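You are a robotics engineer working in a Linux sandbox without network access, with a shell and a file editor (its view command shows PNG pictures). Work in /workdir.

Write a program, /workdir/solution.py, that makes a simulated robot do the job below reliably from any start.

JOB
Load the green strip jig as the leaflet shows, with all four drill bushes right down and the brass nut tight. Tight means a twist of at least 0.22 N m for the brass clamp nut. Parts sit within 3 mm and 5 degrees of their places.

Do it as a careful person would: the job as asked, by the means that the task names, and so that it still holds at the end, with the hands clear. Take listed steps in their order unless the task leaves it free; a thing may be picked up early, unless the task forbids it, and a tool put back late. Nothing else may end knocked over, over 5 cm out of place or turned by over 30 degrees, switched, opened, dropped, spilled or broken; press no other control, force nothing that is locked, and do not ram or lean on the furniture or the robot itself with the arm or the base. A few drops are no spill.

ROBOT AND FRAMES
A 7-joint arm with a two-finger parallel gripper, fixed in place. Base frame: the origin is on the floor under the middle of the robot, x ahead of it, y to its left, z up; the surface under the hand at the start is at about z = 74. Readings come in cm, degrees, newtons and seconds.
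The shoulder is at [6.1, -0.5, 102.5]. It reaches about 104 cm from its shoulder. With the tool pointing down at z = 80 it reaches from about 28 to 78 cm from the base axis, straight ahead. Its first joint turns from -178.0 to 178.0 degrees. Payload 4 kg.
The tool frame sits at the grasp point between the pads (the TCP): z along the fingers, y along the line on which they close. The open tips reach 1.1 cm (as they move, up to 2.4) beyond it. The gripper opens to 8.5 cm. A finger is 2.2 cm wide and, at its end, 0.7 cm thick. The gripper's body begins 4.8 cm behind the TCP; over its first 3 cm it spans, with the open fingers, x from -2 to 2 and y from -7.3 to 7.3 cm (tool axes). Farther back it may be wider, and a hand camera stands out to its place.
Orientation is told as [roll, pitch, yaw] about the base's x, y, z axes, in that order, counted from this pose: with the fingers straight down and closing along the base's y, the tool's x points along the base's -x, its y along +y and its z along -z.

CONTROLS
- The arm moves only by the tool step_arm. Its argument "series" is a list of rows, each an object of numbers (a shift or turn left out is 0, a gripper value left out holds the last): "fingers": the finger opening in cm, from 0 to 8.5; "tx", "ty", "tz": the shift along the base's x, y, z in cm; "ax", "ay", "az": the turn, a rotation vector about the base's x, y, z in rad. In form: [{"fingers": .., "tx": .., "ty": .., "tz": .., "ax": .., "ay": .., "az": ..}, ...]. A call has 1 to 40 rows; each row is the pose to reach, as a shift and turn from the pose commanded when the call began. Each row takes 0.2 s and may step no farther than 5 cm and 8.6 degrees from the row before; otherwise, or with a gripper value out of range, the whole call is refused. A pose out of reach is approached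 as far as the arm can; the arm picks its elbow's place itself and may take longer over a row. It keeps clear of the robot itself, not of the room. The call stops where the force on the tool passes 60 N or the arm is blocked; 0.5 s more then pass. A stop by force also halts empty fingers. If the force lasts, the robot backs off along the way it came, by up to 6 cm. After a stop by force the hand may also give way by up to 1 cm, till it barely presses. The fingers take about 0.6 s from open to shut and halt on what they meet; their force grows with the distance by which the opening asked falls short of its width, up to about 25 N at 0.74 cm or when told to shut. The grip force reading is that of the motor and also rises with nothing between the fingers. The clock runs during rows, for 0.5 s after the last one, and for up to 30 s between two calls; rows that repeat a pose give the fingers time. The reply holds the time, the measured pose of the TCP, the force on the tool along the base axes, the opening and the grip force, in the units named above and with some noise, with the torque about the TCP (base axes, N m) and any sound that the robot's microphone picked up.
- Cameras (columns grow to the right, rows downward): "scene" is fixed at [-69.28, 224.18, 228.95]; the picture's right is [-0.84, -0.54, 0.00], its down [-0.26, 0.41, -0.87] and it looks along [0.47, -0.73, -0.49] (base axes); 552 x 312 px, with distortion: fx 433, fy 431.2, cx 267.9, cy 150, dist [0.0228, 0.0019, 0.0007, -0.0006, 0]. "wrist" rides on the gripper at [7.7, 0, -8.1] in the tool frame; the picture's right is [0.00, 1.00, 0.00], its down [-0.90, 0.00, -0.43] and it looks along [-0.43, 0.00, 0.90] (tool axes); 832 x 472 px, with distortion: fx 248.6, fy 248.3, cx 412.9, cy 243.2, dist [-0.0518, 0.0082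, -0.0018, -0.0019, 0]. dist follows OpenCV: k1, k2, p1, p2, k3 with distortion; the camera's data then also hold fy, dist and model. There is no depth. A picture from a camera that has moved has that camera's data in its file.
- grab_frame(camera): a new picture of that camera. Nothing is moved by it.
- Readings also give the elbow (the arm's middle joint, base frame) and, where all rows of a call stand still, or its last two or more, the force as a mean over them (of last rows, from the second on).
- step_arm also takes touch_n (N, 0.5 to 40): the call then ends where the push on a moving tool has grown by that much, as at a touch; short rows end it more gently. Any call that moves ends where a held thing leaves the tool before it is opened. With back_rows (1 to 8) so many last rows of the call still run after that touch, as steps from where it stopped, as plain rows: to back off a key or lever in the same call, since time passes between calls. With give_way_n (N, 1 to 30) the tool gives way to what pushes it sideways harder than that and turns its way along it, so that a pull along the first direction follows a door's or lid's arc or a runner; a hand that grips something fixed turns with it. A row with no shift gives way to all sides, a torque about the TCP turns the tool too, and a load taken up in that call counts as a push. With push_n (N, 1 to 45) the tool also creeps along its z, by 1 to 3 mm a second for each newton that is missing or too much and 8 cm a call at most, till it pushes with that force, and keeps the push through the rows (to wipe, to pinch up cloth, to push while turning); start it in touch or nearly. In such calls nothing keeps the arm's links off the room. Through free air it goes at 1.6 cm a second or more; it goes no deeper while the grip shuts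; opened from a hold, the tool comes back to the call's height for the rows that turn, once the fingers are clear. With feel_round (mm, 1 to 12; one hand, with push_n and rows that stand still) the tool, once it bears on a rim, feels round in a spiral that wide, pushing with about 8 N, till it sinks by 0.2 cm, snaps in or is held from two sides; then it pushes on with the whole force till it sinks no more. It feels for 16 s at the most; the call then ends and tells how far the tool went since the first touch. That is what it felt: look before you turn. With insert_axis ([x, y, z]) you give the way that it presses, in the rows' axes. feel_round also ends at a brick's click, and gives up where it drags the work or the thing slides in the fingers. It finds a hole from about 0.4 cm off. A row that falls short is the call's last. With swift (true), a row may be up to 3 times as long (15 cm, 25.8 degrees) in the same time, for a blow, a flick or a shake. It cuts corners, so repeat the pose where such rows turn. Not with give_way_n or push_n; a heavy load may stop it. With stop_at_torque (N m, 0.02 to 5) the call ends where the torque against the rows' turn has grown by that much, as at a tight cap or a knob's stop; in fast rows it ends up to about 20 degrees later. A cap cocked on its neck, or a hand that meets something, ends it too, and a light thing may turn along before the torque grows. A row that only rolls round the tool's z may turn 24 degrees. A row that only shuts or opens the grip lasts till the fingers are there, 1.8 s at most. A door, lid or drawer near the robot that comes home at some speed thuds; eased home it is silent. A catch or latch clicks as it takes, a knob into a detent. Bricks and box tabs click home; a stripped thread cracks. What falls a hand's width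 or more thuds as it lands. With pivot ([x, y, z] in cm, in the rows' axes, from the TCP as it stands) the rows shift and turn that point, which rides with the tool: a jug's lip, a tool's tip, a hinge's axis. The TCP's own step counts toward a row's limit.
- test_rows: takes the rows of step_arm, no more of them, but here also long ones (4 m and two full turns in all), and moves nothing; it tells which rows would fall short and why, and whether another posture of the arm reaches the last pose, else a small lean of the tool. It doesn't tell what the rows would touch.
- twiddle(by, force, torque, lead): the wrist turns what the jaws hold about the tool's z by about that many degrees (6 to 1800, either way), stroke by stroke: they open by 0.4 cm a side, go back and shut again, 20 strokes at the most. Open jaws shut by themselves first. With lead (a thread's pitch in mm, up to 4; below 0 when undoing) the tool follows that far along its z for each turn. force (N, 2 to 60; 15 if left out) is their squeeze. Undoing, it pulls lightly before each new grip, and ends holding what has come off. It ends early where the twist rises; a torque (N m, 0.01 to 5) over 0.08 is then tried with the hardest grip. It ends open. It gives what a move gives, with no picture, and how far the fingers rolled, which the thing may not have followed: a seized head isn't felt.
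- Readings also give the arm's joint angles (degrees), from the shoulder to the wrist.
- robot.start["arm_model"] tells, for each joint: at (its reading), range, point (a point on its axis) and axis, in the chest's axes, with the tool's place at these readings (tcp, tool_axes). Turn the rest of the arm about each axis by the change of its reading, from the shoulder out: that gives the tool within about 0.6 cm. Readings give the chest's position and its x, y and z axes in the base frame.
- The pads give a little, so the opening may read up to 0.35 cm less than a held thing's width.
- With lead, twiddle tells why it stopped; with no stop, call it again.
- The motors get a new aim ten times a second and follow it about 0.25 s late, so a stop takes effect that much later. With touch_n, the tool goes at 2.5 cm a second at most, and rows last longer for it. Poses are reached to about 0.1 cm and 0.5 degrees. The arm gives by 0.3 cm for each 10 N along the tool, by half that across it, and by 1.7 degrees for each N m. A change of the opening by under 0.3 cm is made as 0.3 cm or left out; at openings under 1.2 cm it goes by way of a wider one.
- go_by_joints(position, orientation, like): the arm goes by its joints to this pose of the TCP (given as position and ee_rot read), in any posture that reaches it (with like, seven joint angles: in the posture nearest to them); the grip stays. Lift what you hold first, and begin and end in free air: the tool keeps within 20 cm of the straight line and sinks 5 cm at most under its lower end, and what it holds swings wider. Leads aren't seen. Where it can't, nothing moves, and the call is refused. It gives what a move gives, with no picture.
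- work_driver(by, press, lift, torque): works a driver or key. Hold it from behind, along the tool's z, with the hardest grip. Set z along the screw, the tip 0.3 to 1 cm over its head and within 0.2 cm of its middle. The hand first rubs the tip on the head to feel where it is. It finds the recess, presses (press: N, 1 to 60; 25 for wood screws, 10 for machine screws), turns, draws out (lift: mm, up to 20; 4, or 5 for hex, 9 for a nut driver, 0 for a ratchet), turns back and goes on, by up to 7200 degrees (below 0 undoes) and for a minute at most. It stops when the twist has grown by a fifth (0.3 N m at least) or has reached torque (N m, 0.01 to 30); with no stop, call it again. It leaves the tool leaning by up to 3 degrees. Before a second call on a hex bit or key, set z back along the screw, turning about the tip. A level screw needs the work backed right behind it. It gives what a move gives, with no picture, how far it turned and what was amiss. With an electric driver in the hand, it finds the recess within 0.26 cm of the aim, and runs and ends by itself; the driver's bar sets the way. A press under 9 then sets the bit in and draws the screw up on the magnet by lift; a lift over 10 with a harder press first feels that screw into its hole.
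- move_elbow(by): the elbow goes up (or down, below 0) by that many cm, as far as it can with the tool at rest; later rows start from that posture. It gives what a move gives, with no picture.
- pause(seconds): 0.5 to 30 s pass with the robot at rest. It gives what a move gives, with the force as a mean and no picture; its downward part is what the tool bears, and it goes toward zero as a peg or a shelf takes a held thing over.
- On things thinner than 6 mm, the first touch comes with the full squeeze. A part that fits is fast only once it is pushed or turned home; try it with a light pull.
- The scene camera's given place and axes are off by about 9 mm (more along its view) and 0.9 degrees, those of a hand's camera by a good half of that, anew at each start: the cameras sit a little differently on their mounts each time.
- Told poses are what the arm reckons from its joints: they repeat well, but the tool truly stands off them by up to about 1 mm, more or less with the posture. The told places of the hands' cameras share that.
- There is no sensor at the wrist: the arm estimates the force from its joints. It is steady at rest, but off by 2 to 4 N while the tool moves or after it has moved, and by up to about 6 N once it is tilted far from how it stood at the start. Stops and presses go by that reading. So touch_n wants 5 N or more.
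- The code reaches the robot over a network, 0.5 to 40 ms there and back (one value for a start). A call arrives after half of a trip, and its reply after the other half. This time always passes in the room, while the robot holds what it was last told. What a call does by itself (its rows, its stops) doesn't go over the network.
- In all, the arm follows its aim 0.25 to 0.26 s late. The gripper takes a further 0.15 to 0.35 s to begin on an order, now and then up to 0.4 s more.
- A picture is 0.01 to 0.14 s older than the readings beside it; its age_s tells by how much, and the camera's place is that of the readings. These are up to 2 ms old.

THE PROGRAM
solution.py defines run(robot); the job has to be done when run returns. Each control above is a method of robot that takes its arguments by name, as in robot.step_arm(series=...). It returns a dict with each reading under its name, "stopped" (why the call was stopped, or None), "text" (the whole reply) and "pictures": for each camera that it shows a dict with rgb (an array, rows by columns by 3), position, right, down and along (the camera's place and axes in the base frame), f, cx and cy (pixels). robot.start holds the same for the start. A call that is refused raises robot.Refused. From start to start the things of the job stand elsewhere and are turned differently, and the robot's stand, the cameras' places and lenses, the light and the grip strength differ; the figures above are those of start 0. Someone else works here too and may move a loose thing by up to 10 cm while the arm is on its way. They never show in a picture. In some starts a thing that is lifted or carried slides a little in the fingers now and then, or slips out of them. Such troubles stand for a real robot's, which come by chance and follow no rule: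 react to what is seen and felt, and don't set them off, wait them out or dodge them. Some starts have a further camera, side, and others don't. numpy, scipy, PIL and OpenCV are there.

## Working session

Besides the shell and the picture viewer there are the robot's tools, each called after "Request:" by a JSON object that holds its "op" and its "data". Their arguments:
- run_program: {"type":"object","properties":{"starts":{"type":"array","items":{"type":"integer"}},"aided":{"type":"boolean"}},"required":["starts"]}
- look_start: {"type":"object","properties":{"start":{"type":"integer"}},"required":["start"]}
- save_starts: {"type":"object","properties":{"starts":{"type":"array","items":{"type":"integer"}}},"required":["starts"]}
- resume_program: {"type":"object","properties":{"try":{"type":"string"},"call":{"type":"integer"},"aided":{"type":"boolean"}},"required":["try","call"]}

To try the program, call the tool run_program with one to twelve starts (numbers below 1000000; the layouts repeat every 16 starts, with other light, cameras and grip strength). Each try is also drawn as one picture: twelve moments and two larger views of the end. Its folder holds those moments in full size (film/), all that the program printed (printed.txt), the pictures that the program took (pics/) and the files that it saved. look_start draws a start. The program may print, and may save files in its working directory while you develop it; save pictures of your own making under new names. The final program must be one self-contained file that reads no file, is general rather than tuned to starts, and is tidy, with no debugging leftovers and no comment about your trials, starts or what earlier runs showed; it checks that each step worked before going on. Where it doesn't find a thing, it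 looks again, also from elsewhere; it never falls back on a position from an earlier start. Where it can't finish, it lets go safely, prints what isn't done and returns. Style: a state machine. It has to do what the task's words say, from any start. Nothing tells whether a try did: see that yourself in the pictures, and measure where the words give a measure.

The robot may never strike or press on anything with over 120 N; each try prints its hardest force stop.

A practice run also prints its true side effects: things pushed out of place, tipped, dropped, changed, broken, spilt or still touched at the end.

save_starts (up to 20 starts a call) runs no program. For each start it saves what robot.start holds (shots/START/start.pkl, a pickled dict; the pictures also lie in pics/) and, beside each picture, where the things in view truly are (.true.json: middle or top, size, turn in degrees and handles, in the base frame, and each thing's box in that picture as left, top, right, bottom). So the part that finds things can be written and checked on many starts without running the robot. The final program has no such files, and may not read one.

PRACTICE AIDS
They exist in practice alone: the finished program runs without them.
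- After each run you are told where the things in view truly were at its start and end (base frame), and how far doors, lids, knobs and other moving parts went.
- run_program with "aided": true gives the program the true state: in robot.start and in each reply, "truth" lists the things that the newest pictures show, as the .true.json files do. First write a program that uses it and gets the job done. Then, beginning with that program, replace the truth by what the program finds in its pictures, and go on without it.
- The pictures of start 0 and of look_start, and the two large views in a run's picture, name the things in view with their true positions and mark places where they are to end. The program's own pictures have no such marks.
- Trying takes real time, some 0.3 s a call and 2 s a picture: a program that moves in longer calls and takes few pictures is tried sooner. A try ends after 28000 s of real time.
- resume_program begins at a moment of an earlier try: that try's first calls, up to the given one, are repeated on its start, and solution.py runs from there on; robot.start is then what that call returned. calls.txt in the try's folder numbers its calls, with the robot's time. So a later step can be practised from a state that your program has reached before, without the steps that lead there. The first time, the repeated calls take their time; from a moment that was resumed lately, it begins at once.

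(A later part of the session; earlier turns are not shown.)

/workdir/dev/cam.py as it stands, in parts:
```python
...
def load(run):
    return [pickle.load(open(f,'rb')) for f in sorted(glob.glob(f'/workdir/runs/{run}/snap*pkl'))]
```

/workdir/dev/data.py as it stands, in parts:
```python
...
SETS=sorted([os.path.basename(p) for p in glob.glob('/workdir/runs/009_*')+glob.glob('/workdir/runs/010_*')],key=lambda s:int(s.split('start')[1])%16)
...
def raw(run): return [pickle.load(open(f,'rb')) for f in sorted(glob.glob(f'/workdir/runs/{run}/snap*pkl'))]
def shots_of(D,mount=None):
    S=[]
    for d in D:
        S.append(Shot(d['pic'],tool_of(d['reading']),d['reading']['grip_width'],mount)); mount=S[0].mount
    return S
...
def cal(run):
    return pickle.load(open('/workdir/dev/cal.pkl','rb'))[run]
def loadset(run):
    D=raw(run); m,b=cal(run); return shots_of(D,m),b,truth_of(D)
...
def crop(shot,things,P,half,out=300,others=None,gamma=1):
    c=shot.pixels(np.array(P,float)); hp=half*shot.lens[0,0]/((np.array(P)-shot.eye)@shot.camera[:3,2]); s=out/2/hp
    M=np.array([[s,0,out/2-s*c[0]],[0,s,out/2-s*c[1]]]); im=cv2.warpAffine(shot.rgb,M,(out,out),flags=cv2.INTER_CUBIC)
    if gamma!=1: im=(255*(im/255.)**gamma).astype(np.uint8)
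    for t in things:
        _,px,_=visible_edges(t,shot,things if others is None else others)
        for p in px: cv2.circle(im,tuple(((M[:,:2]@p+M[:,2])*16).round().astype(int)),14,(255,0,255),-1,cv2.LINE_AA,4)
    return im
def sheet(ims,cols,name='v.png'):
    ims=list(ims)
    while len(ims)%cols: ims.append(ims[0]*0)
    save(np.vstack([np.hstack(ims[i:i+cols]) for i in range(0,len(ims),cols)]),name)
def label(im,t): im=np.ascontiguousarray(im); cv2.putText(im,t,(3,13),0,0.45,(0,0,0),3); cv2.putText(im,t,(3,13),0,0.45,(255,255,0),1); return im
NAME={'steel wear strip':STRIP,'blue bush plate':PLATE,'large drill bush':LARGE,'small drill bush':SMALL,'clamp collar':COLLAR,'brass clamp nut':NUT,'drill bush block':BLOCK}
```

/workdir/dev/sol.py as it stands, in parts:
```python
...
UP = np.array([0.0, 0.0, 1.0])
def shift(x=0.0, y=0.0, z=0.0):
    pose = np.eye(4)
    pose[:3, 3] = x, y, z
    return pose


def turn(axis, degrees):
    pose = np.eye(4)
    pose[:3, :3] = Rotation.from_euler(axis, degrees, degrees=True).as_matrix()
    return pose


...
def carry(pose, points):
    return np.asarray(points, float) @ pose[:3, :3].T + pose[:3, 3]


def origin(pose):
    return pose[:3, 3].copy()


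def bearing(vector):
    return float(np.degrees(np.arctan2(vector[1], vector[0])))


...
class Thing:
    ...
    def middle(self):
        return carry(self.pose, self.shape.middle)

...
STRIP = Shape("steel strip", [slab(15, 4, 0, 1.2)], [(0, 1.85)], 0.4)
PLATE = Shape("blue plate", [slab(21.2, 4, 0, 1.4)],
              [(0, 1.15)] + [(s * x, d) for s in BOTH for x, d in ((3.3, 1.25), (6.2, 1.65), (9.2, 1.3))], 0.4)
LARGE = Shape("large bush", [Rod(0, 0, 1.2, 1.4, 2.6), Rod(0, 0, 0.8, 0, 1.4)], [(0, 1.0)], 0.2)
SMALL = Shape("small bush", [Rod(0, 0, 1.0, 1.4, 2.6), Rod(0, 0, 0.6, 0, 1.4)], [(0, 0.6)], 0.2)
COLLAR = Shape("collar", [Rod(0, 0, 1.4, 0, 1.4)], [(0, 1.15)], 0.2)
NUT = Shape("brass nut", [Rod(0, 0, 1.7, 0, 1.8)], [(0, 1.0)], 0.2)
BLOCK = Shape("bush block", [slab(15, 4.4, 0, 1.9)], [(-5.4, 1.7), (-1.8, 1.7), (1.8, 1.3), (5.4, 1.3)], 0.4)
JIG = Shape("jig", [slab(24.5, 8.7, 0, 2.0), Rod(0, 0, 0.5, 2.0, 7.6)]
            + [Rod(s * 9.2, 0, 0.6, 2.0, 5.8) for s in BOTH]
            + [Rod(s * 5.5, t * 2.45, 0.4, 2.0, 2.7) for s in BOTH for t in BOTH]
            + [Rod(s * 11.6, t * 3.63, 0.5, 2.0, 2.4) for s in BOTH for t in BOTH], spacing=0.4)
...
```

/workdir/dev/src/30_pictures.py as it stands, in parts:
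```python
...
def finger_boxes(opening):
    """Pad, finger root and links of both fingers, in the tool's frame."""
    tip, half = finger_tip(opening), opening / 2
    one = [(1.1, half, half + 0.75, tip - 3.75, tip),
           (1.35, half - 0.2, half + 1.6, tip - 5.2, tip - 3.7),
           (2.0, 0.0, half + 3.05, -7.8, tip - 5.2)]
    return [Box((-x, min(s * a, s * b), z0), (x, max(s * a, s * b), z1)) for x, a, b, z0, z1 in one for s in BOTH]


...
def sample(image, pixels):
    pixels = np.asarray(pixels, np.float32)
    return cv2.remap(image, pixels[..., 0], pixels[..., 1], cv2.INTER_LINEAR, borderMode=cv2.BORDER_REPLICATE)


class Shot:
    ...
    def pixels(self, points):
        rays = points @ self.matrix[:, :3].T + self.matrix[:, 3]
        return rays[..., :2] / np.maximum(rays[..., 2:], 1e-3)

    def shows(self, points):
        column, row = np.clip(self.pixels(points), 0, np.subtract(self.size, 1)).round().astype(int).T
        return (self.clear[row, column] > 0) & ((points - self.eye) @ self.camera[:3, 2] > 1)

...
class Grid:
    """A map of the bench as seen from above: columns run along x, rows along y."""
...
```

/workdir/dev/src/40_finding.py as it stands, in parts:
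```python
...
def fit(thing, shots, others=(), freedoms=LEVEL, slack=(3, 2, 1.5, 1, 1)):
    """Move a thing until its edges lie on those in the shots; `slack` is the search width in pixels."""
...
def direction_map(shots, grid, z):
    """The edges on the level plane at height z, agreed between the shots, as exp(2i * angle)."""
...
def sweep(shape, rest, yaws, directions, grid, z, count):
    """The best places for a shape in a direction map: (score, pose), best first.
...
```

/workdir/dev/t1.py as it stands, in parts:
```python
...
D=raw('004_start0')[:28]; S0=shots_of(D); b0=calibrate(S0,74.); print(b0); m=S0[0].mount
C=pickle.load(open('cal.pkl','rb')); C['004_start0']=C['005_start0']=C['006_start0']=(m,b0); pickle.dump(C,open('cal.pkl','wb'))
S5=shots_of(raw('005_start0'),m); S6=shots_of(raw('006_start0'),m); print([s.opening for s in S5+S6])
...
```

View /workdir/dev/v.png

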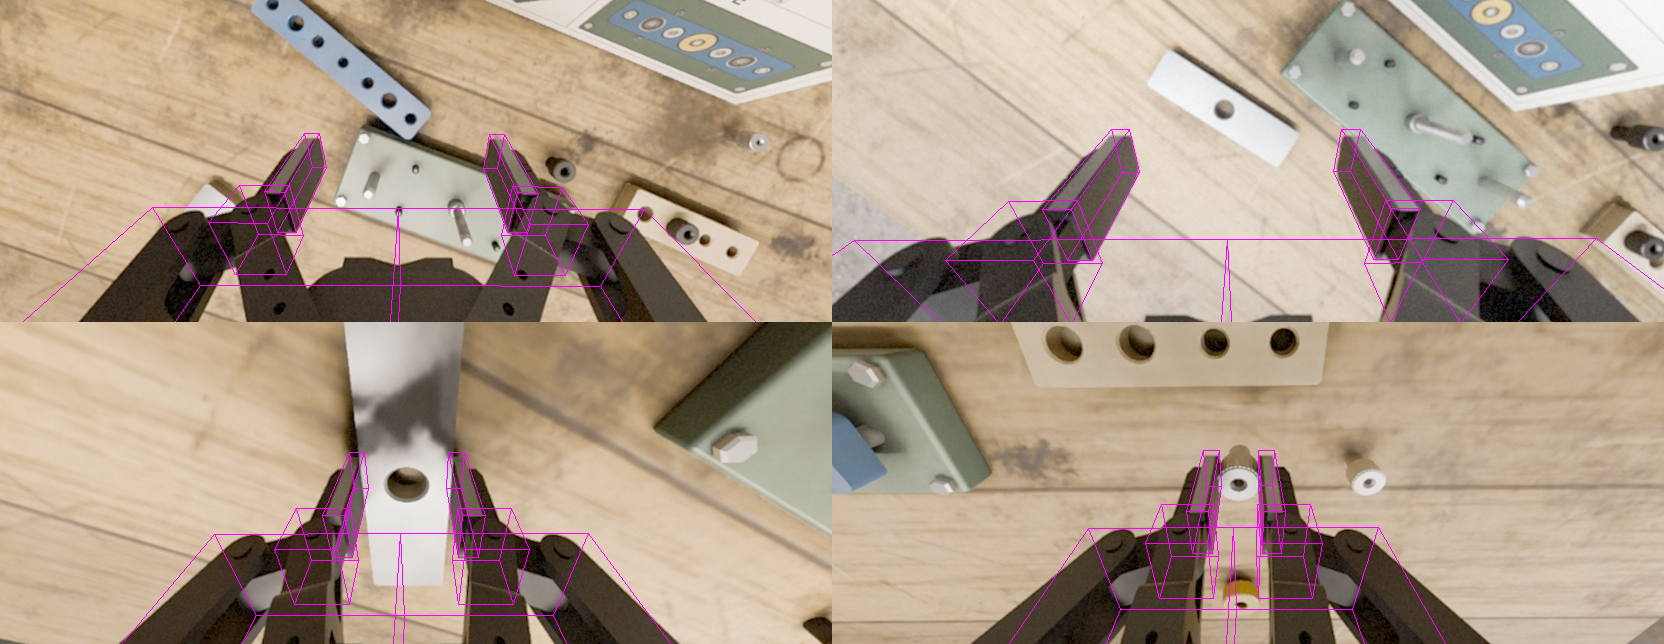

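```bash
cd /workdir/dev
python3 - <<'E'
s=open('src/30_pictures.py').read()
s=s.replace('''           (1.35, half - 0.2, half + 1.6, tip - 5.2, tip - 3.7),
''','''           (0.8, half, half + 1.45, tip - 3.75, tip - 1.5),
           (1.35, half - 0.1, half + 2.0, tip - 5.2, tip - 3.75),
''').replace("Pad, finger root and links","Pad, back, root and links")
open('src/30_pictures.py','w').write(s)
E
cat >> src/40_finding.py <<'E'

def resting(shape, tilt):
    """The pose of a shape that rests on z = 0, its middle over the origin and its top tilted toward x."""
    pose = turn("y", tilt) @ shift(*-shape.middle)
    return shift(z=-carry(pose, shape.surface)[:, 2].min()) @ pose

E
cat > t2.py <<'E'
from data import *
J={}
for run in SETS:
    S,b,T=loadset(run); S=S[:13]; t0=time.time()
    eyes=np.array([s.eye for s in S]); g=Grid(eyes.min(0)-[12,25,0],eyes.max(0)+25,0.125)
    maps={z:direction_map(S,g,b+z) for z in (1.3,1.9,2.6,3.2)}
    print(run)
    for shape,z,yaws,n in ((JIG,1.9,range(0,180,2),3),(PLATE,1.3,range(0,180,2),3),(STRIP,1.3,range(0,180,3),3),(BLOCK,1.9,range(0,360,3),3),(NUT,1.9,[0],5),(COLLAR,1.3,[0],5),(LARGE,2.6,[0],5),(SMALL,2.6,[0],6)):
        out=[]
        for sc,pose in sweep(shape,resting(shape,0),yaws,maps[z],g,z,n):
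            t=fit(Thing(shape,shift(z=b)@pose),S[3:])
            tr=[x for x in T if NAME.get(x['name']) is shape and np.hypot(*(t.middle-x['centre'])[:2])<0.6]
            out.append(f"{sc:.2f}/{t.score:.2f}"+(f"*{np.round((t.middle-tr[0]['centre'])[:2],2)}" if tr else ''))
            if shape is JIG and run not in J: J[run]=t.pose; out[-1]+=f' {t.middle.round(1)} {bearing(t.pose[:3,0]):.1f}'
        print('  ',shape.name[:9].ljust(9),' '.join(out))
    print('   t',round(time.time()-t0,1))
pickle.dump(J,open('jigs.pkl','wb'))
E
python3 t2.py > t2.log; head -64 t2.log
```

```text
010_start16
   jig       0.62/0.64 [66.1  9.9 77.7] 89.8 0.34/0.31 0.33/0.28
   blue plat 0.82/0.82*[ 0.12 -0.03] 0.57/0.60 0.55/0.59
   steel str 0.83/0.81*[ 0.03 -0.02] 0.69/0.74 0.66/0.66
   bush bloc 0.84/0.81*[-0.01 -0.13] 0.55/0.57 0.51/0.46
   brass nut 0.84/0.72*[ 0.01 -0.13] 0.48/0.32 0.41/0.32 0.34/0.32 0.33/0.28
   collar    0.78/0.70*[ 0.15 -0.09] 0.56/0.25 0.53/0.45 0.39/0.19 0.37/0.33
   large bus 0.82/0.70*[-0.    0.01] 0.70/0.39 0.69/0.37 0.64/0.38*[ 0.05 -0.13] 0.35/0.19
   small bus 0.82/0.61*[ 0.   -0.13] 0.79/0.61*[-0.05 -0.16] 0.79/0.68 0.54/0.35 0.35/0.21 0.35/0.29
   t 9.5
010_start17
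   jig       0.63/0.69 [65.9  9.7 77.8] 89.6 0.34/0.34 0.32/0.32
   blue plat 0.86/0.85*[-0.02 -0.3 ] 0.58/0.56 0.58/0.59
   steel str 0.84/0.84*[-0.07 -0.28] 0.71/0.74 0.69/0.72
   bush bloc 0.80/0.77*[-0.24 -0.23] 0.55/0.55 0.46/0.39
   brass nut 0.75/0.68*[-0.24 -0.2 ] 0.33/0.30 0.30/0.25 0.29/0.27 0.29/0.26
   collar    0.81/0.77*[-0.19 -0.28] 0.51/0.21 0.46/0.20 0.46/0.42 0.36/0.25
   large bus 0.80/0.67*[-0.25 -0.25] 0.80/0.63*[-0.22 -0.25] 0.55/0.31 0.44/0.31 0.38/0.23
   small bus 0.76/0.50 0.74/0.53 0.73/0.58*[-0.27 -0.12] 0.46/0.29*[-0.2  -0.02] 0.44/0.19 0.38/0.19
   t 10.3
010_start18
   jig       0.63/0.69 [61.  20.  77.8] 89.9 0.35/0.31 0.33/0.29
   blue plat 0.84/0.87*[-0.06 -0.04] 0.56/0.59 0.52/0.58
   steel str 0.87/0.83*[-0.03  0.02] 0.68/0.68 0.68/0.71
   bush bloc 0.77/0.77*[-0.06  0.02] 0.50/0.51 0.49/0.46
   brass nut 0.75/0.66*[-0.04  0.03] 0.36/0.24 0.33/0.25 0.32/0.27 0.32/0.26
   collar    0.82/0.76*[-0.02 -0.02] 0.51/0.45 0.43/0.23 0.38/0.28 0.36/0.22
   large bus 0.81/0.77*[ 0.01 -0.01] 0.70/0.64*[-0.03 -0.01] 0.52/0.35 0.49/0.31 0.47/0.20
   small bus 0.80/0.64*[-0.04  0.01] 0.74/0.55 0.68/0.52 0.47/0.25*[ 0.22 -0.19] 0.46/0.37 0.43/0.28
   t 10.8
010_start19
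   jig       0.62/0.69 [65.9 20.  77.9] 90.0 0.34/0.31 0.34/0.29
   blue plat 0.84/0.86*[-0.09 -0.01] 0.55/0.57 0.55/0.54
   steel str 0.85/0.80*[-0.06  0.06] 0.66/0.72 0.64/0.67
   bush bloc 0.73/0.70*[-0.01  0.08] 0.50/0.51 0.46/0.44
   brass nut 0.75/0.68*[-0.02  0.1 ] 0.42/0.28 0.40/0.26 0.35/0.20 0.34/0.19
   collar    0.84/0.81*[-0.06  0.02] 0.51/0.44 0.38/0.19 0.37/0.26 0.36/0.28
   large bus 0.63/0.36*[-0.06  0.01] 0.62/0.31*[-0.12 -0.01] 0.62/0.33 0.55/0.26 0.51/0.31
   small bus 0.80/0.64*[-0.04  0.08] 0.76/0.56*[-0.11  0.02] 0.51/0.27 0.50/0.33 0.38/0.21 0.37/0.18
   t 9.3
009_start4
   jig       0.67/0.70 [61.   5.1 77.9] 90.0 0.36/0.33 0.35/0.34
   blue plat 0.89/0.87*[-0.07  0.07] 0.60/0.62 0.60/0.60
   steel str 0.86/0.87*[0.02 0.04] 0.72/0.70 0.71/0.64
   bush bloc 0.89/0.87*[0.02 0.06] 0.56/0.60 0.53/0.49
   brass nut 0.77/0.76*[0.05 0.04] 0.44/0.45 0.35/0.24 0.33/0.24 0.30/0.22
   collar    0.84/0.81*[-0.03  0.08] 0.54/0.50 0.43/0.31 0.36/0.21 0.36/0.21
   large bus 0.78/0.74*[-0.    0.02] 0.74/0.70*[-0.04  0.13] 0.66/0.35 0.53/0.37 0.47/0.21
   small bus 0.81/0.61*[0.05 0.08] 0.77/0.62 0.76/0.61*[0.06 0.08] 0.75/0.62 0.40/0.31 0.38/0.06
   t 7.7
009_start5
   jig       0.64/0.69 [70.9  5.  77.9] 90.0 0.34/0.31 0.33/0.34
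   blue plat 0.85/0.84*[-0.1  -0.03] 0.57/0.55 0.56/0.61
   steel str 0.84/0.82*[-0.08 -0.06] 0.70/0.71 0.69/0.68
   bush bloc 0.73/0.77*[-0.06 -0.01] 0.50/0.44 0.45/0.46
   brass nut 0.69/0.66*[-0.03  0.05] 0.47/0.30 0.41/0.39 0.30/0.24 0.29/0.24
   collar    0.84/0.82*[-0.11  0.05] 0.53/0.29 0.52/0.23 0.46/0.45 0.36/0.25
   large bus 0.83/0.75*[-0.16  0.06] 0.66/0.44*[ 0.08 -0.03] 0.55/0.35 0.53/0.22 0.30/0.16
   small bus 0.78/0.62 0.76/0.60*[-0.1 -0. ] 0.51/0.40 0.47/0.21 0.39/0.24 0.31/0.14
   t 6.8
010_start22
   jig       0.62/0.65 [65.9 14.9 77.8] 89.8 0.34/0.29 0.33/0.29
   blue plat 0.88/0.85*[-0.05 -0.09] 0.62/0.60 0.61/0.62
   steel str 0.75/0.79*[-0.11 -0.18] 0.71/0.65 0.70/0.63
```

```bash
cd /workdir/dev
cat > t3.py <<'E'
from data import *
J=pickle.load(open('jigs.pkl','rb'))
for run in SETS:
    D=raw(run); S=shots_of(D[:13]); 
    A=np.vstack([np.hstack([s.stem[:3,:3],np.eye(3)]) for s in S]); y=np.concatenate([d['pic']['position']-origin(s.tool) for d,s in zip(D,S)])
    x=np.linalg.lstsq(A,y,rcond=None)[0]
    M=np.mean([s.tool[:3,:3].T@s.stem[:3,:3] for s in S],0)
    print(run,(M@x[:3]).round(2),x[3:].round(2),np.abs(A@x-y).max().round(3),origin(J[run]).round(2),D[0]['reading']['chest position'],M[:,2].round(3))
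S,b,T=loadset('004_start0')
th=[]
for x in T:
    if x['name'] in NAME:
        sh=NAME[x['name']]; t=Thing(sh,shift(*x['centre'][:2],x['foot_top_z'][0]-74+b)@turn('z',x['yaw'])); th.append(t)
th.append(Thing(JIG,shift(66,10,b)@turn('z',90)))
th=[fit(t,S,[o for o in th if o is not t]) for t in th]
ims=[]
for t in th:
    vis=[s for s in S if s.shows(t.middle[None])[0]]; vis.sort(key=lambda s:np.linalg.norm(s.eye-t.middle))
    for s in vis[:2]: ims.append(label(crop(s,[t],t.middle,min(t.shape.radius*1.15,13),380,th,0.6),f'{t.shape.name} {t.score:.2f}'))
sheet(ims,5)
E
python3 t3.py
```

```text
010_start16 [ 7.69  0.   -8.13] [ 0.02 -0.08  0.01] 0.029 [66.05  9.92 73.86] [-0.0, -0.0, 102.49] [-0.431 -0.     0.902]
010_start17 [ 7.71 -0.01 -8.18] [-0.1  -0.05 -0.03] 0.032 [65.86  9.72 73.99] [0.0, -0.0, 102.51] [-0.431  0.     0.902]
010_start18 [ 7.68  0.01 -8.12] [ 0.08 -0.08  0.02] 0.032 [61.01 20.   73.98] [0.0, 0.0, 102.5] [-0.43  -0.     0.903]
010_start19 [ 7.69  0.   -8.12] [ 0.03 -0.04 -0.02] 0.046 [65.93 20.04 74.05] [-0.01, -0.02, 102.48] [-0.431 -0.     0.902]
009_start4 [ 7.69  0.02 -8.14] [-0.04  0.1   0.  ] 0.029 [61.    5.07 74.06] [-0.01, -0.01, 102.48] [-0.43  -0.001  0.903]
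009_start5 [ 7.7   0.01 -8.16] [ 0.06 -0.06 -0.02] 0.044 [70.94  5.   74.1 ] [-0.01, -0.01, 102.49] [-0.432  0.     0.902]
010_start22 [ 7.72 -0.01 -8.19] [ 0.09 -0.04 -0.05] 0.042 [65.91 14.86 74.  ] [0.01, 0.01, 102.47] [-0.432 -0.001  0.902]
009_start7 [ 7.69 -0.01 -8.13] [-0.05  0.06  0.01] 0.03 [ 34.99 -61.07  74.1 ] [-0.01, 0.0, 102.46] [-0.43   0.002  0.903]
009_start8 [ 7.66  0.01 -8.07] [0.06 0.08 0.02] 0.037 [60.94 14.93 74.03] [0.0, 0.0, 102.48] [-0.43  -0.001  0.903]
010_start25 [ 7.7   0.   -8.16] [-0.08 -0.04 -0.03] 0.032 [60.98  4.9  74.13] [-0.0, 0.01, 102.48] [-0.431 -0.     0.902]
010_start26 [ 7.69 -0.   -8.16] [-0.04 -0.06 -0.01] 0.025 [61.04  9.91 74.06] [-0.02, -0.01, 102.46] [-0.43  -0.001  0.903]
009_start11 [ 7.69 -0.   -8.12] [-0.03 -0.06  0.03] 0.028 [66.17 19.97 74.02] [-0.01, -0.01, 102.48] [-0.43   0.001  0.903]
010_start28 [ 7.71 -0.   -8.18] [ 0.01 -0.07 -0.03] 0.032 [61.04 24.95 74.02] [-0.01, 0.0, 102.47] [-0.43   0.001  0.903]
009_start13 [ 7.69  0.02 -8.14] [ 0.04 -0.06  0.01] 0.033 [60.97 34.92 74.04] [-0.01, -0.0, 102.47] [-0.43  -0.001  0.903]
010_start30 [ 7.68  0.   -8.11] [ 0.02 -0.07  0.04] 0.032 [66.05 14.97 74.06] [0.01, 0.01, 102.47] [-0.431  0.     0.903]
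010_start31 [ 7.69 -0.01 -8.14] [-0.08 -0.09  0.01] 0.046 [61.02  9.99 73.99] [-0.01, 0.01, 102.47] [-0.431  0.001  0.903]
```

View /workdir/dev/v.png

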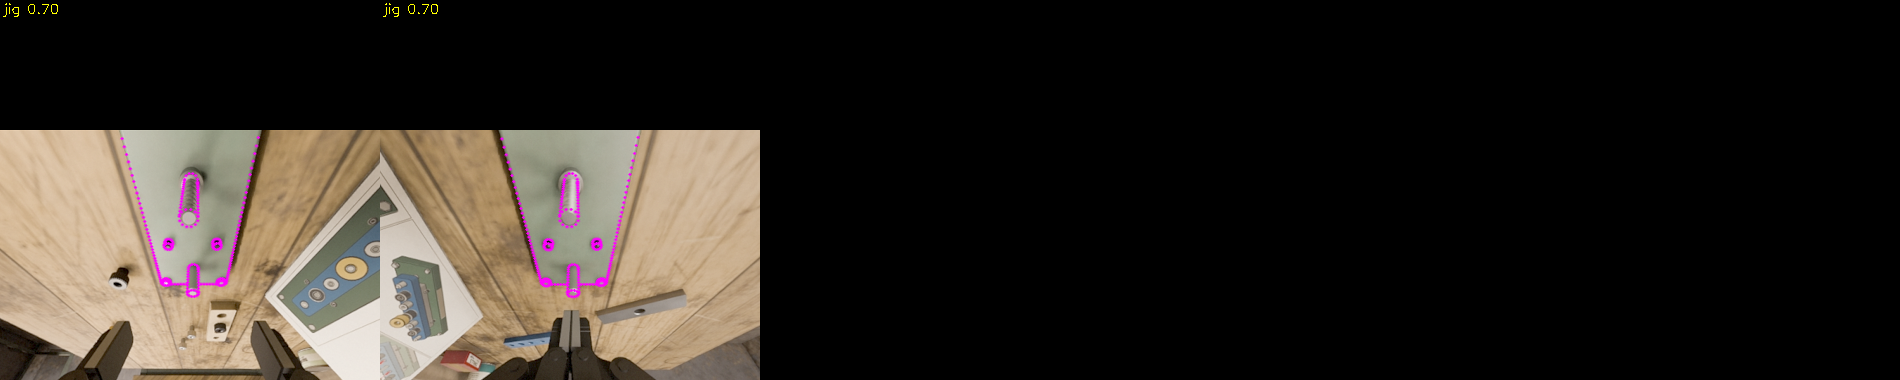

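```bash
cd /workdir/dev
cat >> data.py <<'E'
def true_things(run,S,b,T,refit=True):
    th=[]
    for x in T:
        if x['name'] in NAME and x['tilt']<5:
            sh=NAME[x['name']]; th.append(Thing(sh,shift(*x['centre'][:2],x['foot_top_z'][0]-74+b)@turn('z',x['yaw'])))
    th.append(Thing(JIG,pickle.load(open('/workdir/dev/jigs.pkl','rb'))[run]))
    if refit: th=[fit(t,S,[o for o in th if o is not t]) for t in th]
    return th
E
cat > t3.py <<'E'
from data import *
_,_,T=loadset('010_start16'); S,b,_=loadset('004_start0')
th=true_things('010_start16',S,b,T)
ims=[]
for t in th:
    vis=[s for s in S if s.shows(t.surface).mean()>0.8]; vis.sort(key=lambda s:np.linalg.norm(s.eye-t.middle))
    for s in vis[:2]: ims.append(label(crop(s,[t],t.middle,min(t.shape.radius*1.15,13),380,[o for o in th if o is not t],0.6),f'{t.shape.name} {t.score:.2f}'))
sheet(ims,5)
E
python3 t3.py
```

```text
(no output)
```

View /workdir/dev/v.png

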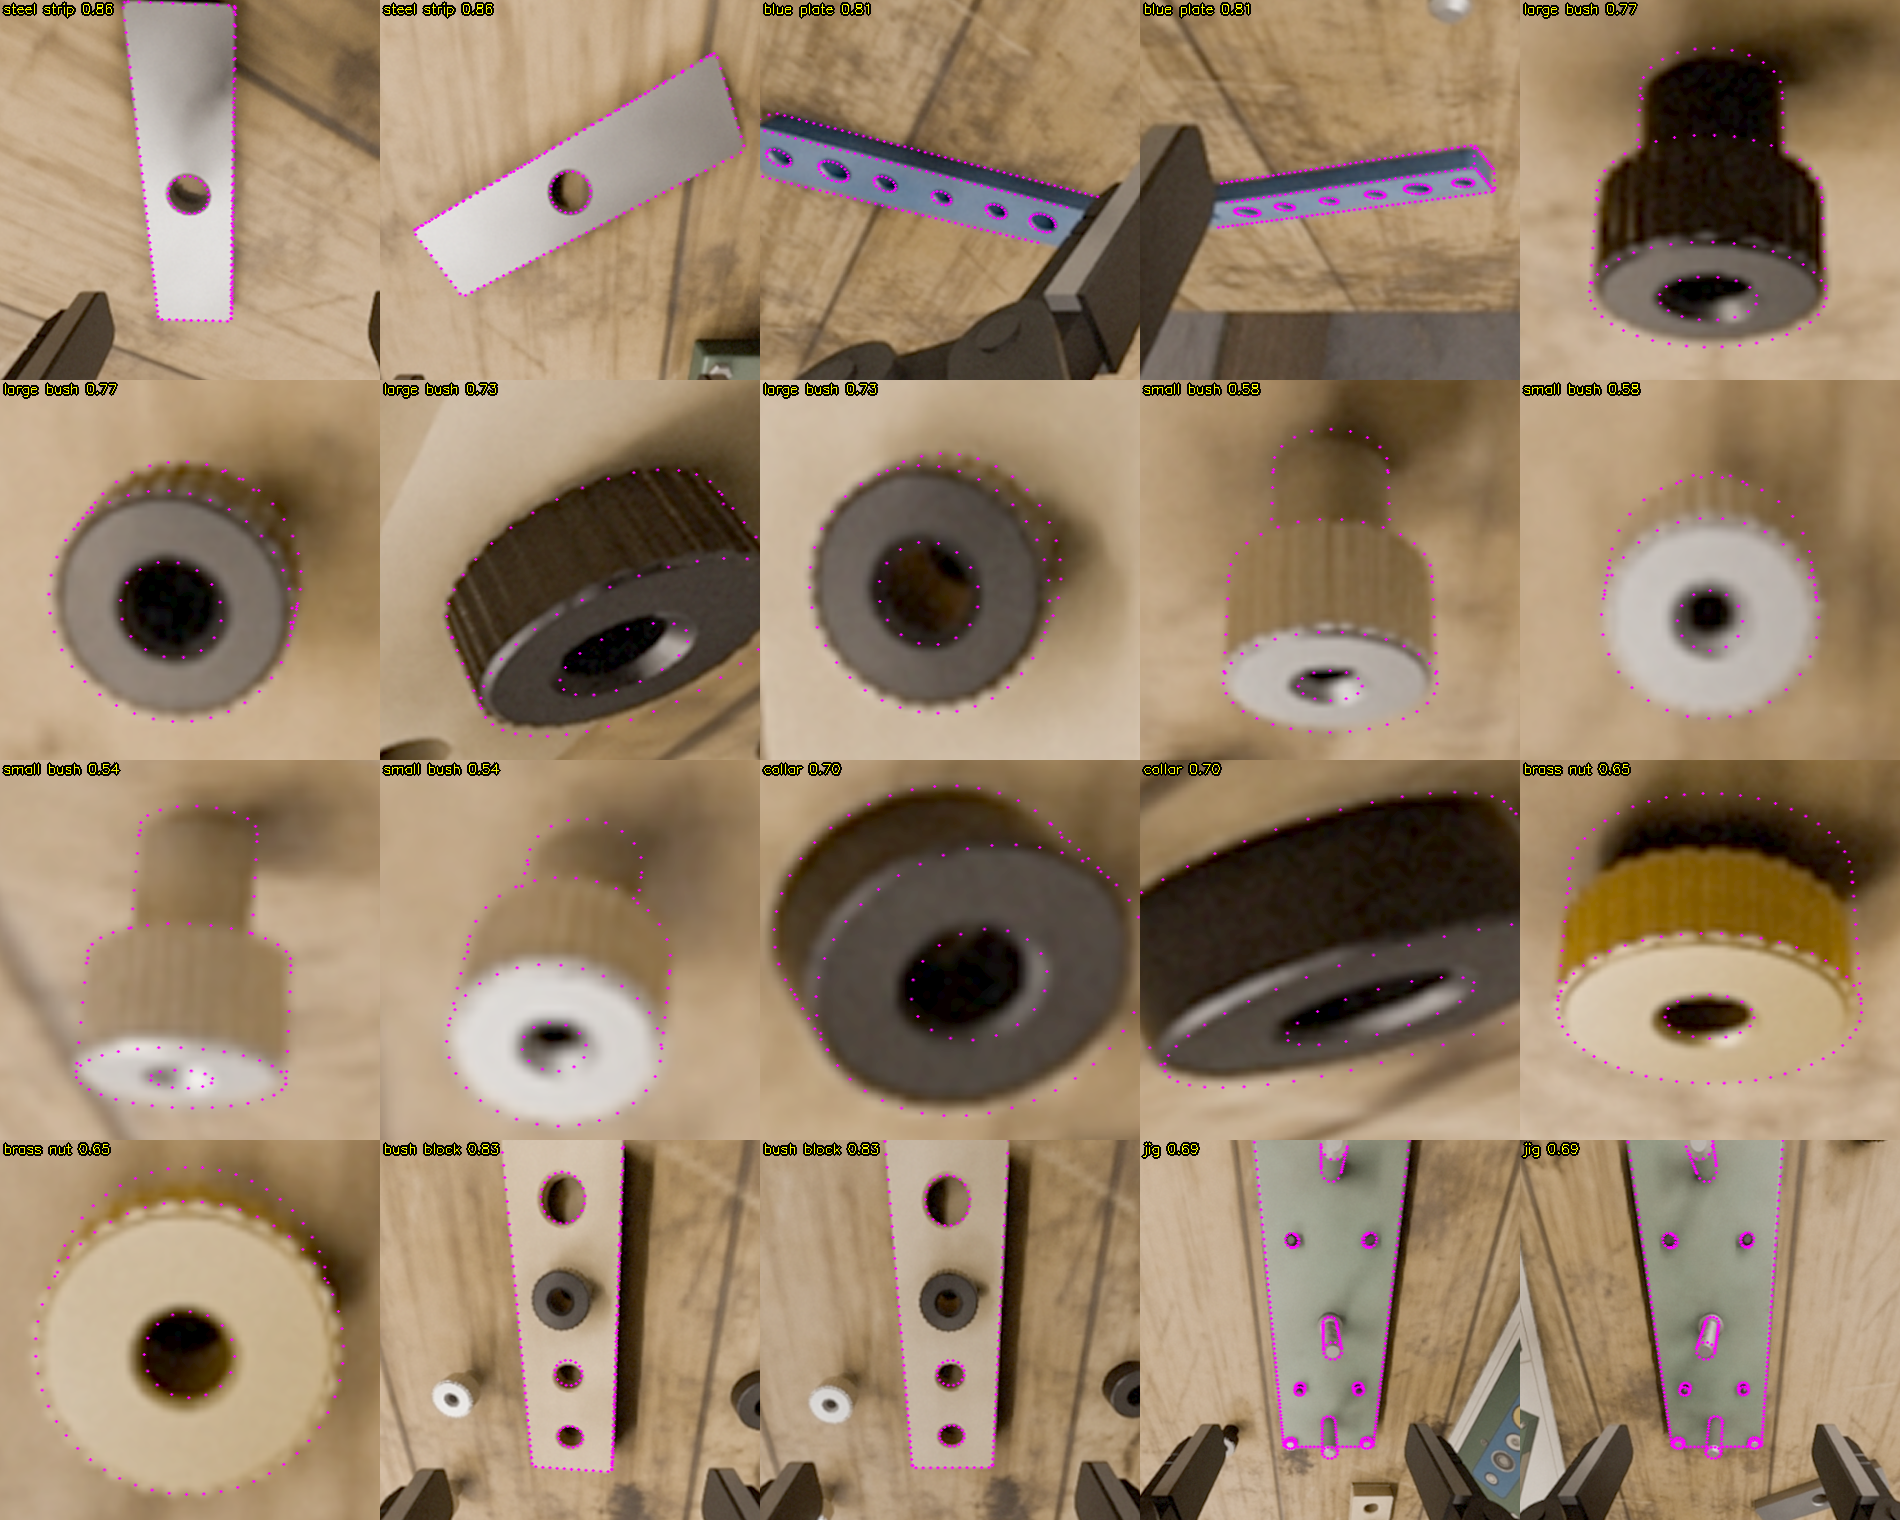

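```bash
cd /workdir/dev
cat > t4.py <<'E'
from data import *
rs=np.arange(0.1,2.0,0.025); zs=np.arange(-0.2,3.0,0.025)
H={sh:np.zeros((2,len(zs),len(rs))) for sh in (LARGE,SMALL,COLLAR,NUT)}; N={sh:0 for sh in H}
sets=[(r,r) for r in SETS]+[('004_start0','010_start16')]
for run,tr in sets:
    S,b,T=loadset(run); T=loadset(tr)[2] if tr!=run else T
    th=true_things(tr,S,b,T)
    for t in th:
        if t.shape in H and t.pose[2,3]<b+0.3:
            for s in S:
                v=s.eye-t.middle; d=np.linalg.norm(v)
                if d>32 or not s.shows(t.surface).all(): continue
                w=(20/d)**4
                for k,off in enumerate((0,180)):
                    a=np.radians(bearing(v)+off+np.linspace(-85,85,14)); u=np.stack([np.cos(a),np.sin(a),0*a],1); tg=np.stack([-np.sin(a),np.cos(a),0*a],1)
                    P=origin(t.pose)+rs[None,:,None,None]*u+zs[:,None,None,None]*UP
                    px=s.pixels(P); rn=s.pixels(P+0.01*tg)-px; n=rn[...,::-1]*(1,-1)/np.linalg.norm(rn,axis=-1,keepdims=True)
                    ts=sample(s.tensor,px.reshape(len(zs),-1,2)).reshape(P.shape)
                    ac=ts[...,0]*n[...,0]**2+2*ts[...,1]*n[...,0]*n[...,1]+ts[...,2]*n[...,1]**2
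                    m=(2*ac-ts[...,0]-ts[...,2])/np.sqrt(ts[...,0]+ts[...,2]+1e-4)
                    H[t.shape][k]+=w*m.mean(-1)
                N[t.shape]+=w
ims=[]
for k in (0,1):
  for sh in H:
    h=H[sh][k]/N[sh]; im=cv2.applyColorMap(cv2.resize(np.clip(h/h.max()*255,0,255).astype(np.uint8)[::-1],None,fx=5,fy=5),cv2.COLORMAP_TURBO)[...,::-1].copy()
    for z in np.arange(0,3,0.5):
        for r in np.arange(0.5,2,0.5): cv2.circle(im,(int((r-0.1)*200+2),int((2.975-z)*200+2)),2,(255,255,255),-1)
    ims.append(label(im,sh.name+(' near',' far')[k]))
    pk=np.argwhere((h==ndimage.maximum_filter(h,9))&(h>0.25*h.max())); print(sh.name,k,[(round(float(rs[j]),2),round(float(zs[i]),2),round(float(h[i,j]),2)) for i,j in pk])
sheet(ims,4)
S=shots_of(raw('006_start0'),cal('006_start0')[0]); sheet([ (255*(S[i].rgb[150:420,250:580]/255.)**0.7).astype(np.uint8).repeat(2,0).repeat(2,1) for i in (20,21,22,23,24,26)],3,'v2.png')
E
python3 t4.py
```

```text
large bush 0 [(0.77, 0.12, 0.18), (1.15, 1.42, 0.21), (1.17, 2.47, 0.2), (0.5, 2.57, 0.33)]
small bush 0 [(0.97, 1.42, 0.09), (0.22, 2.5, 0.36), (1.0, 2.5, 0.19), (1.07, 2.97, 0.11)]
collar 0 [(1.35, -0.03, 0.26), (1.35, 1.22, 0.25), (0.55, 1.32, 0.37)]
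brass nut 0 [(1.65, 0.7, 0.23), (0.3, 0.82, 0.16), (0.35, 1.1, 0.23), (1.7, 1.75, 0.24), (0.5, 1.82, 0.53), (0.62, 2.25, 0.23)]
large bush 1 [(1.25, 1.37, 0.1), (0.55, 2.1, 0.18), (1.15, 2.52, 0.22), (0.52, 2.62, 0.26)]
small bush 1 [(1.05, 1.85, 0.07), (0.17, 2.47, 0.27), (0.97, 2.57, 0.15), (0.3, 2.67, 0.17)]
collar 1 [(0.57, 1.22, 0.34), (1.37, 1.27, 0.19)]
brass nut 1 [(0.6, 1.3, 0.23), (0.47, 1.75, 0.43)]
```

View /workdir/dev/v.png

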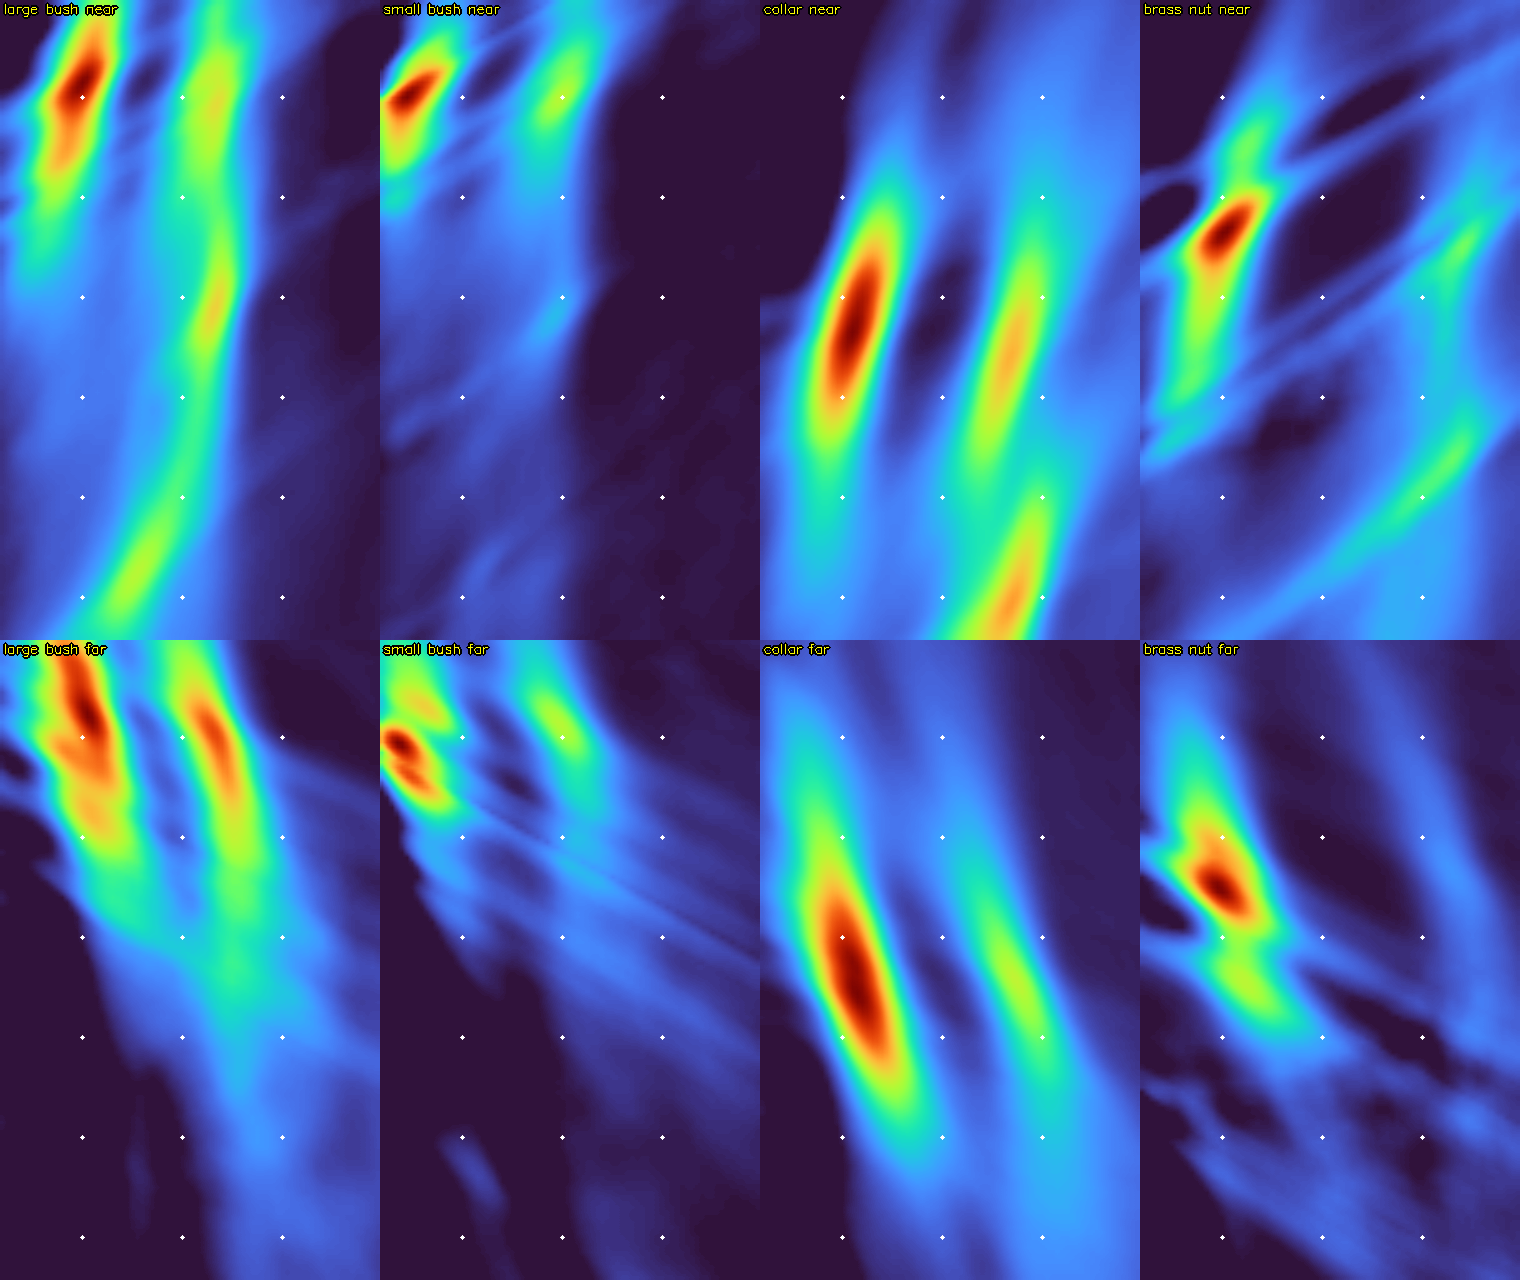

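View /workdir/dev/v2.png

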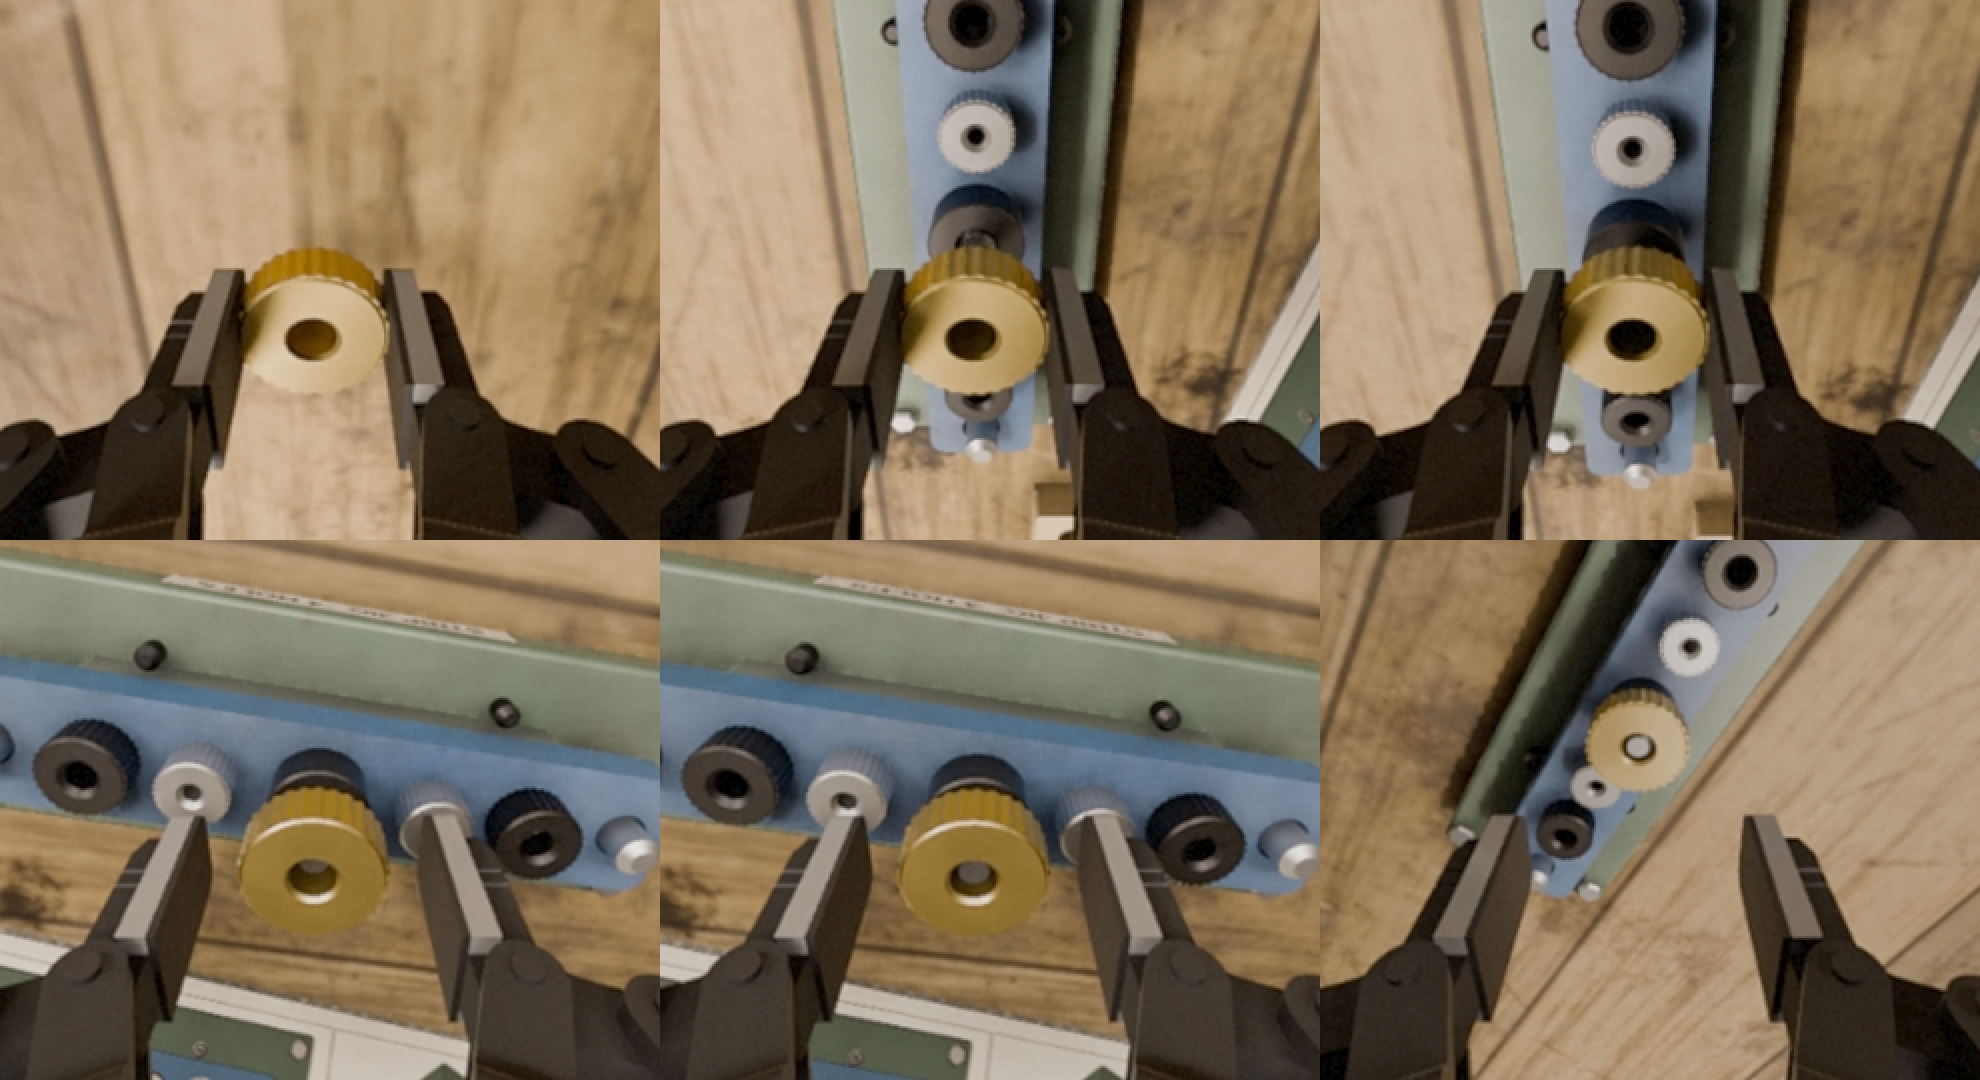

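```bash
cd /workdir; ls runs/006_start0/film runs/009_start5/film; python3 - <<'E'
import cv2,glob,numpy as np,pickle
fs=sorted(glob.glob('runs/006_start0/film/*')); print([cv2.imread(f).shape for f in fs][-3:])
ims=[cv2.resize(cv2.imread(f),(900,int(900*cv2.imread(f).shape[0]/cv2.imread(f).shape[1]))) for f in (fs[-1],fs[-2],fs[5],fs[8])]
h=min(i.shape[0] for i in ims); ims=[i[:h] for i in ims]
cv2.imwrite('dev/v.png',np.vstack([np.hstack(ims[:2]),np.hstack(ims[2:])]))
J=pickle.load(open('dev/jigs.pkl','rb'))
for k,p in J.items():
    n=int(k.split('start')[1])%16; s=pickle.load(open(f'shots/{n}/start.pkl','rb')); q=s['position']
    print(n,np.round(q),s['ee_rot'],round(np.degrees(np.arctan2(q[1],q[0]-6))-np.degrees(np.arctan2(p[1,3],p[0,3]-6))),np.round(s['joint angles']))
print(s['arm_model'])
E
```

```text
runs/006_start0/film:
00_0s.png
01_24s.png
02_36s.png
03_54s.png
04_72s.png
05_90s.png
06_101s.png
07_120s.png
08_145s.png
09_174s.png
10_255s.png
11_371s.png

runs/009_start5/film:
00_0s.png
01_14s.png
02_23s.png
03_23s.png
04_29s.png
05_35s.png
06_41s.png
07_47s.png
08_52s.png
09_52s.png
10_59s.png
11_61s.png
[(400, 640, 3), (400, 640, 3), (400, 640, 3)]
0 [ 49.  24. 103.] [0.0, 0.1, 0.0] 20 [ 16.  28. -23.  75.  10.  80. 142.]
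1 [ 41.  21. 111.] [0.0, 0.0, -0.1] 22 [ 14.  14. -23.  80.   6.  87. 144.]
2 [ 21.  31. 110.] [0.0, 0.0, -0.1] 45 [ 64.   5.  -0.  92.   0.  84. 115.]
3 [ 42.  19. 109.] [0.0, 0.0, -0.1] 10 [  4.  16. -32.  83.   8.  84. 144.]
4 [ 46.  -1. 109.] [0.0, 0.0, 0.0] -7 [126. -43.  78.  86.  43. 101. 138.]
5 [ 49. -23. 106.] [0.0, -0.1, 0.1] -32 [  -7.   27.   35.   72.  -15.   85. -140.]
6 [ 44.  15. 107.] [0.0, 0.0, 0.0] 7 [-22.  24. -63.  85.  21.  84. 138.]
7 [  3. -38. 108.] [0.0, 0.0, 0.1] -31 [-95.   9.   0.  91.   0.  80. -85.]
8 [ 48.  20. 101.] [0.0, 0.1, -0.1] 11 [  2.  28. -38.  82.  18.  76. 139.]
9 [ 39.  25. 112.] [0.1, -0.1, -0.1] 32 [ 33.  13.  -6.  78.   1.  89. 142.]
10 [ 44. -13. 107.] [0.0, -0.1, 0.0] -28 [   0.   13.   24.   88.   -5.   80. -156.]
11 [ 44.  11. 112.] [0.1, -0.1, -0.1] -3 [-29.  24. -70.  79.  22.  92. 142.]
12 [ 46.  29. 104.] [0.1, -0.1, -0.1] 11 [ 28.  26. -12.  74.   5.  80. 140.]
13 [ 22.  41. 108.] [0.1, 0.0, 0.0] 37 [ 76.  17.  10.  80.  -3.  84. 114.]
14 [ 39.  25. 112.] [0.0, 0.0, 0.0] 23 [ 32.  13.  -6.  78.   1.  89. 142.]
15 [ 46.  24. 111.] [0.0, 0.0, -0.1] 20 [ 16.  23. -23.  67.   9.  91. 142.]
{'at': [16.4, 23.29, -23.03, 67.38, 8.87, 91.01, 142.39], 'range': [[-175.0, 175.0], [-126.0, 126.0], [-175.0, 175.0], [2.0, 145.0], [-175.0, 175.0], [-117.0, 117.0], [-175.0, 175.0]], 'point': [[6.0, 0.0, -12.84], [6.15, -0.52, 0.0], [14.31, 1.22, 19.32], [21.9, 4.07, 38.75], [38.03, 17.27, 39.21], [46.42, 23.75, 39.4], [46.4, 23.76, 22.65]], 'axis': [[0.0, 0.0, 1.0], [-0.2824, 0.9593, 0.0], [-0.3792, -0.1116, -0.9185], [-0.6046, 0.7814, 0.1546], [-0.7925, -0.6097, -0.0175], [-0.6098, 0.7926, 0.0004], [0.0004, -0.0002, 1.0]], 'slides': [False, False, False, False, False, False, False], 'tcp': [46.39, 23.77, 8.45], 'tool_axes': [[-1.0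, 0.0006, 0.0004], [0.0006, 1.0, 0.0002], [-0.0004, 0.0002, -1.0]]}
```

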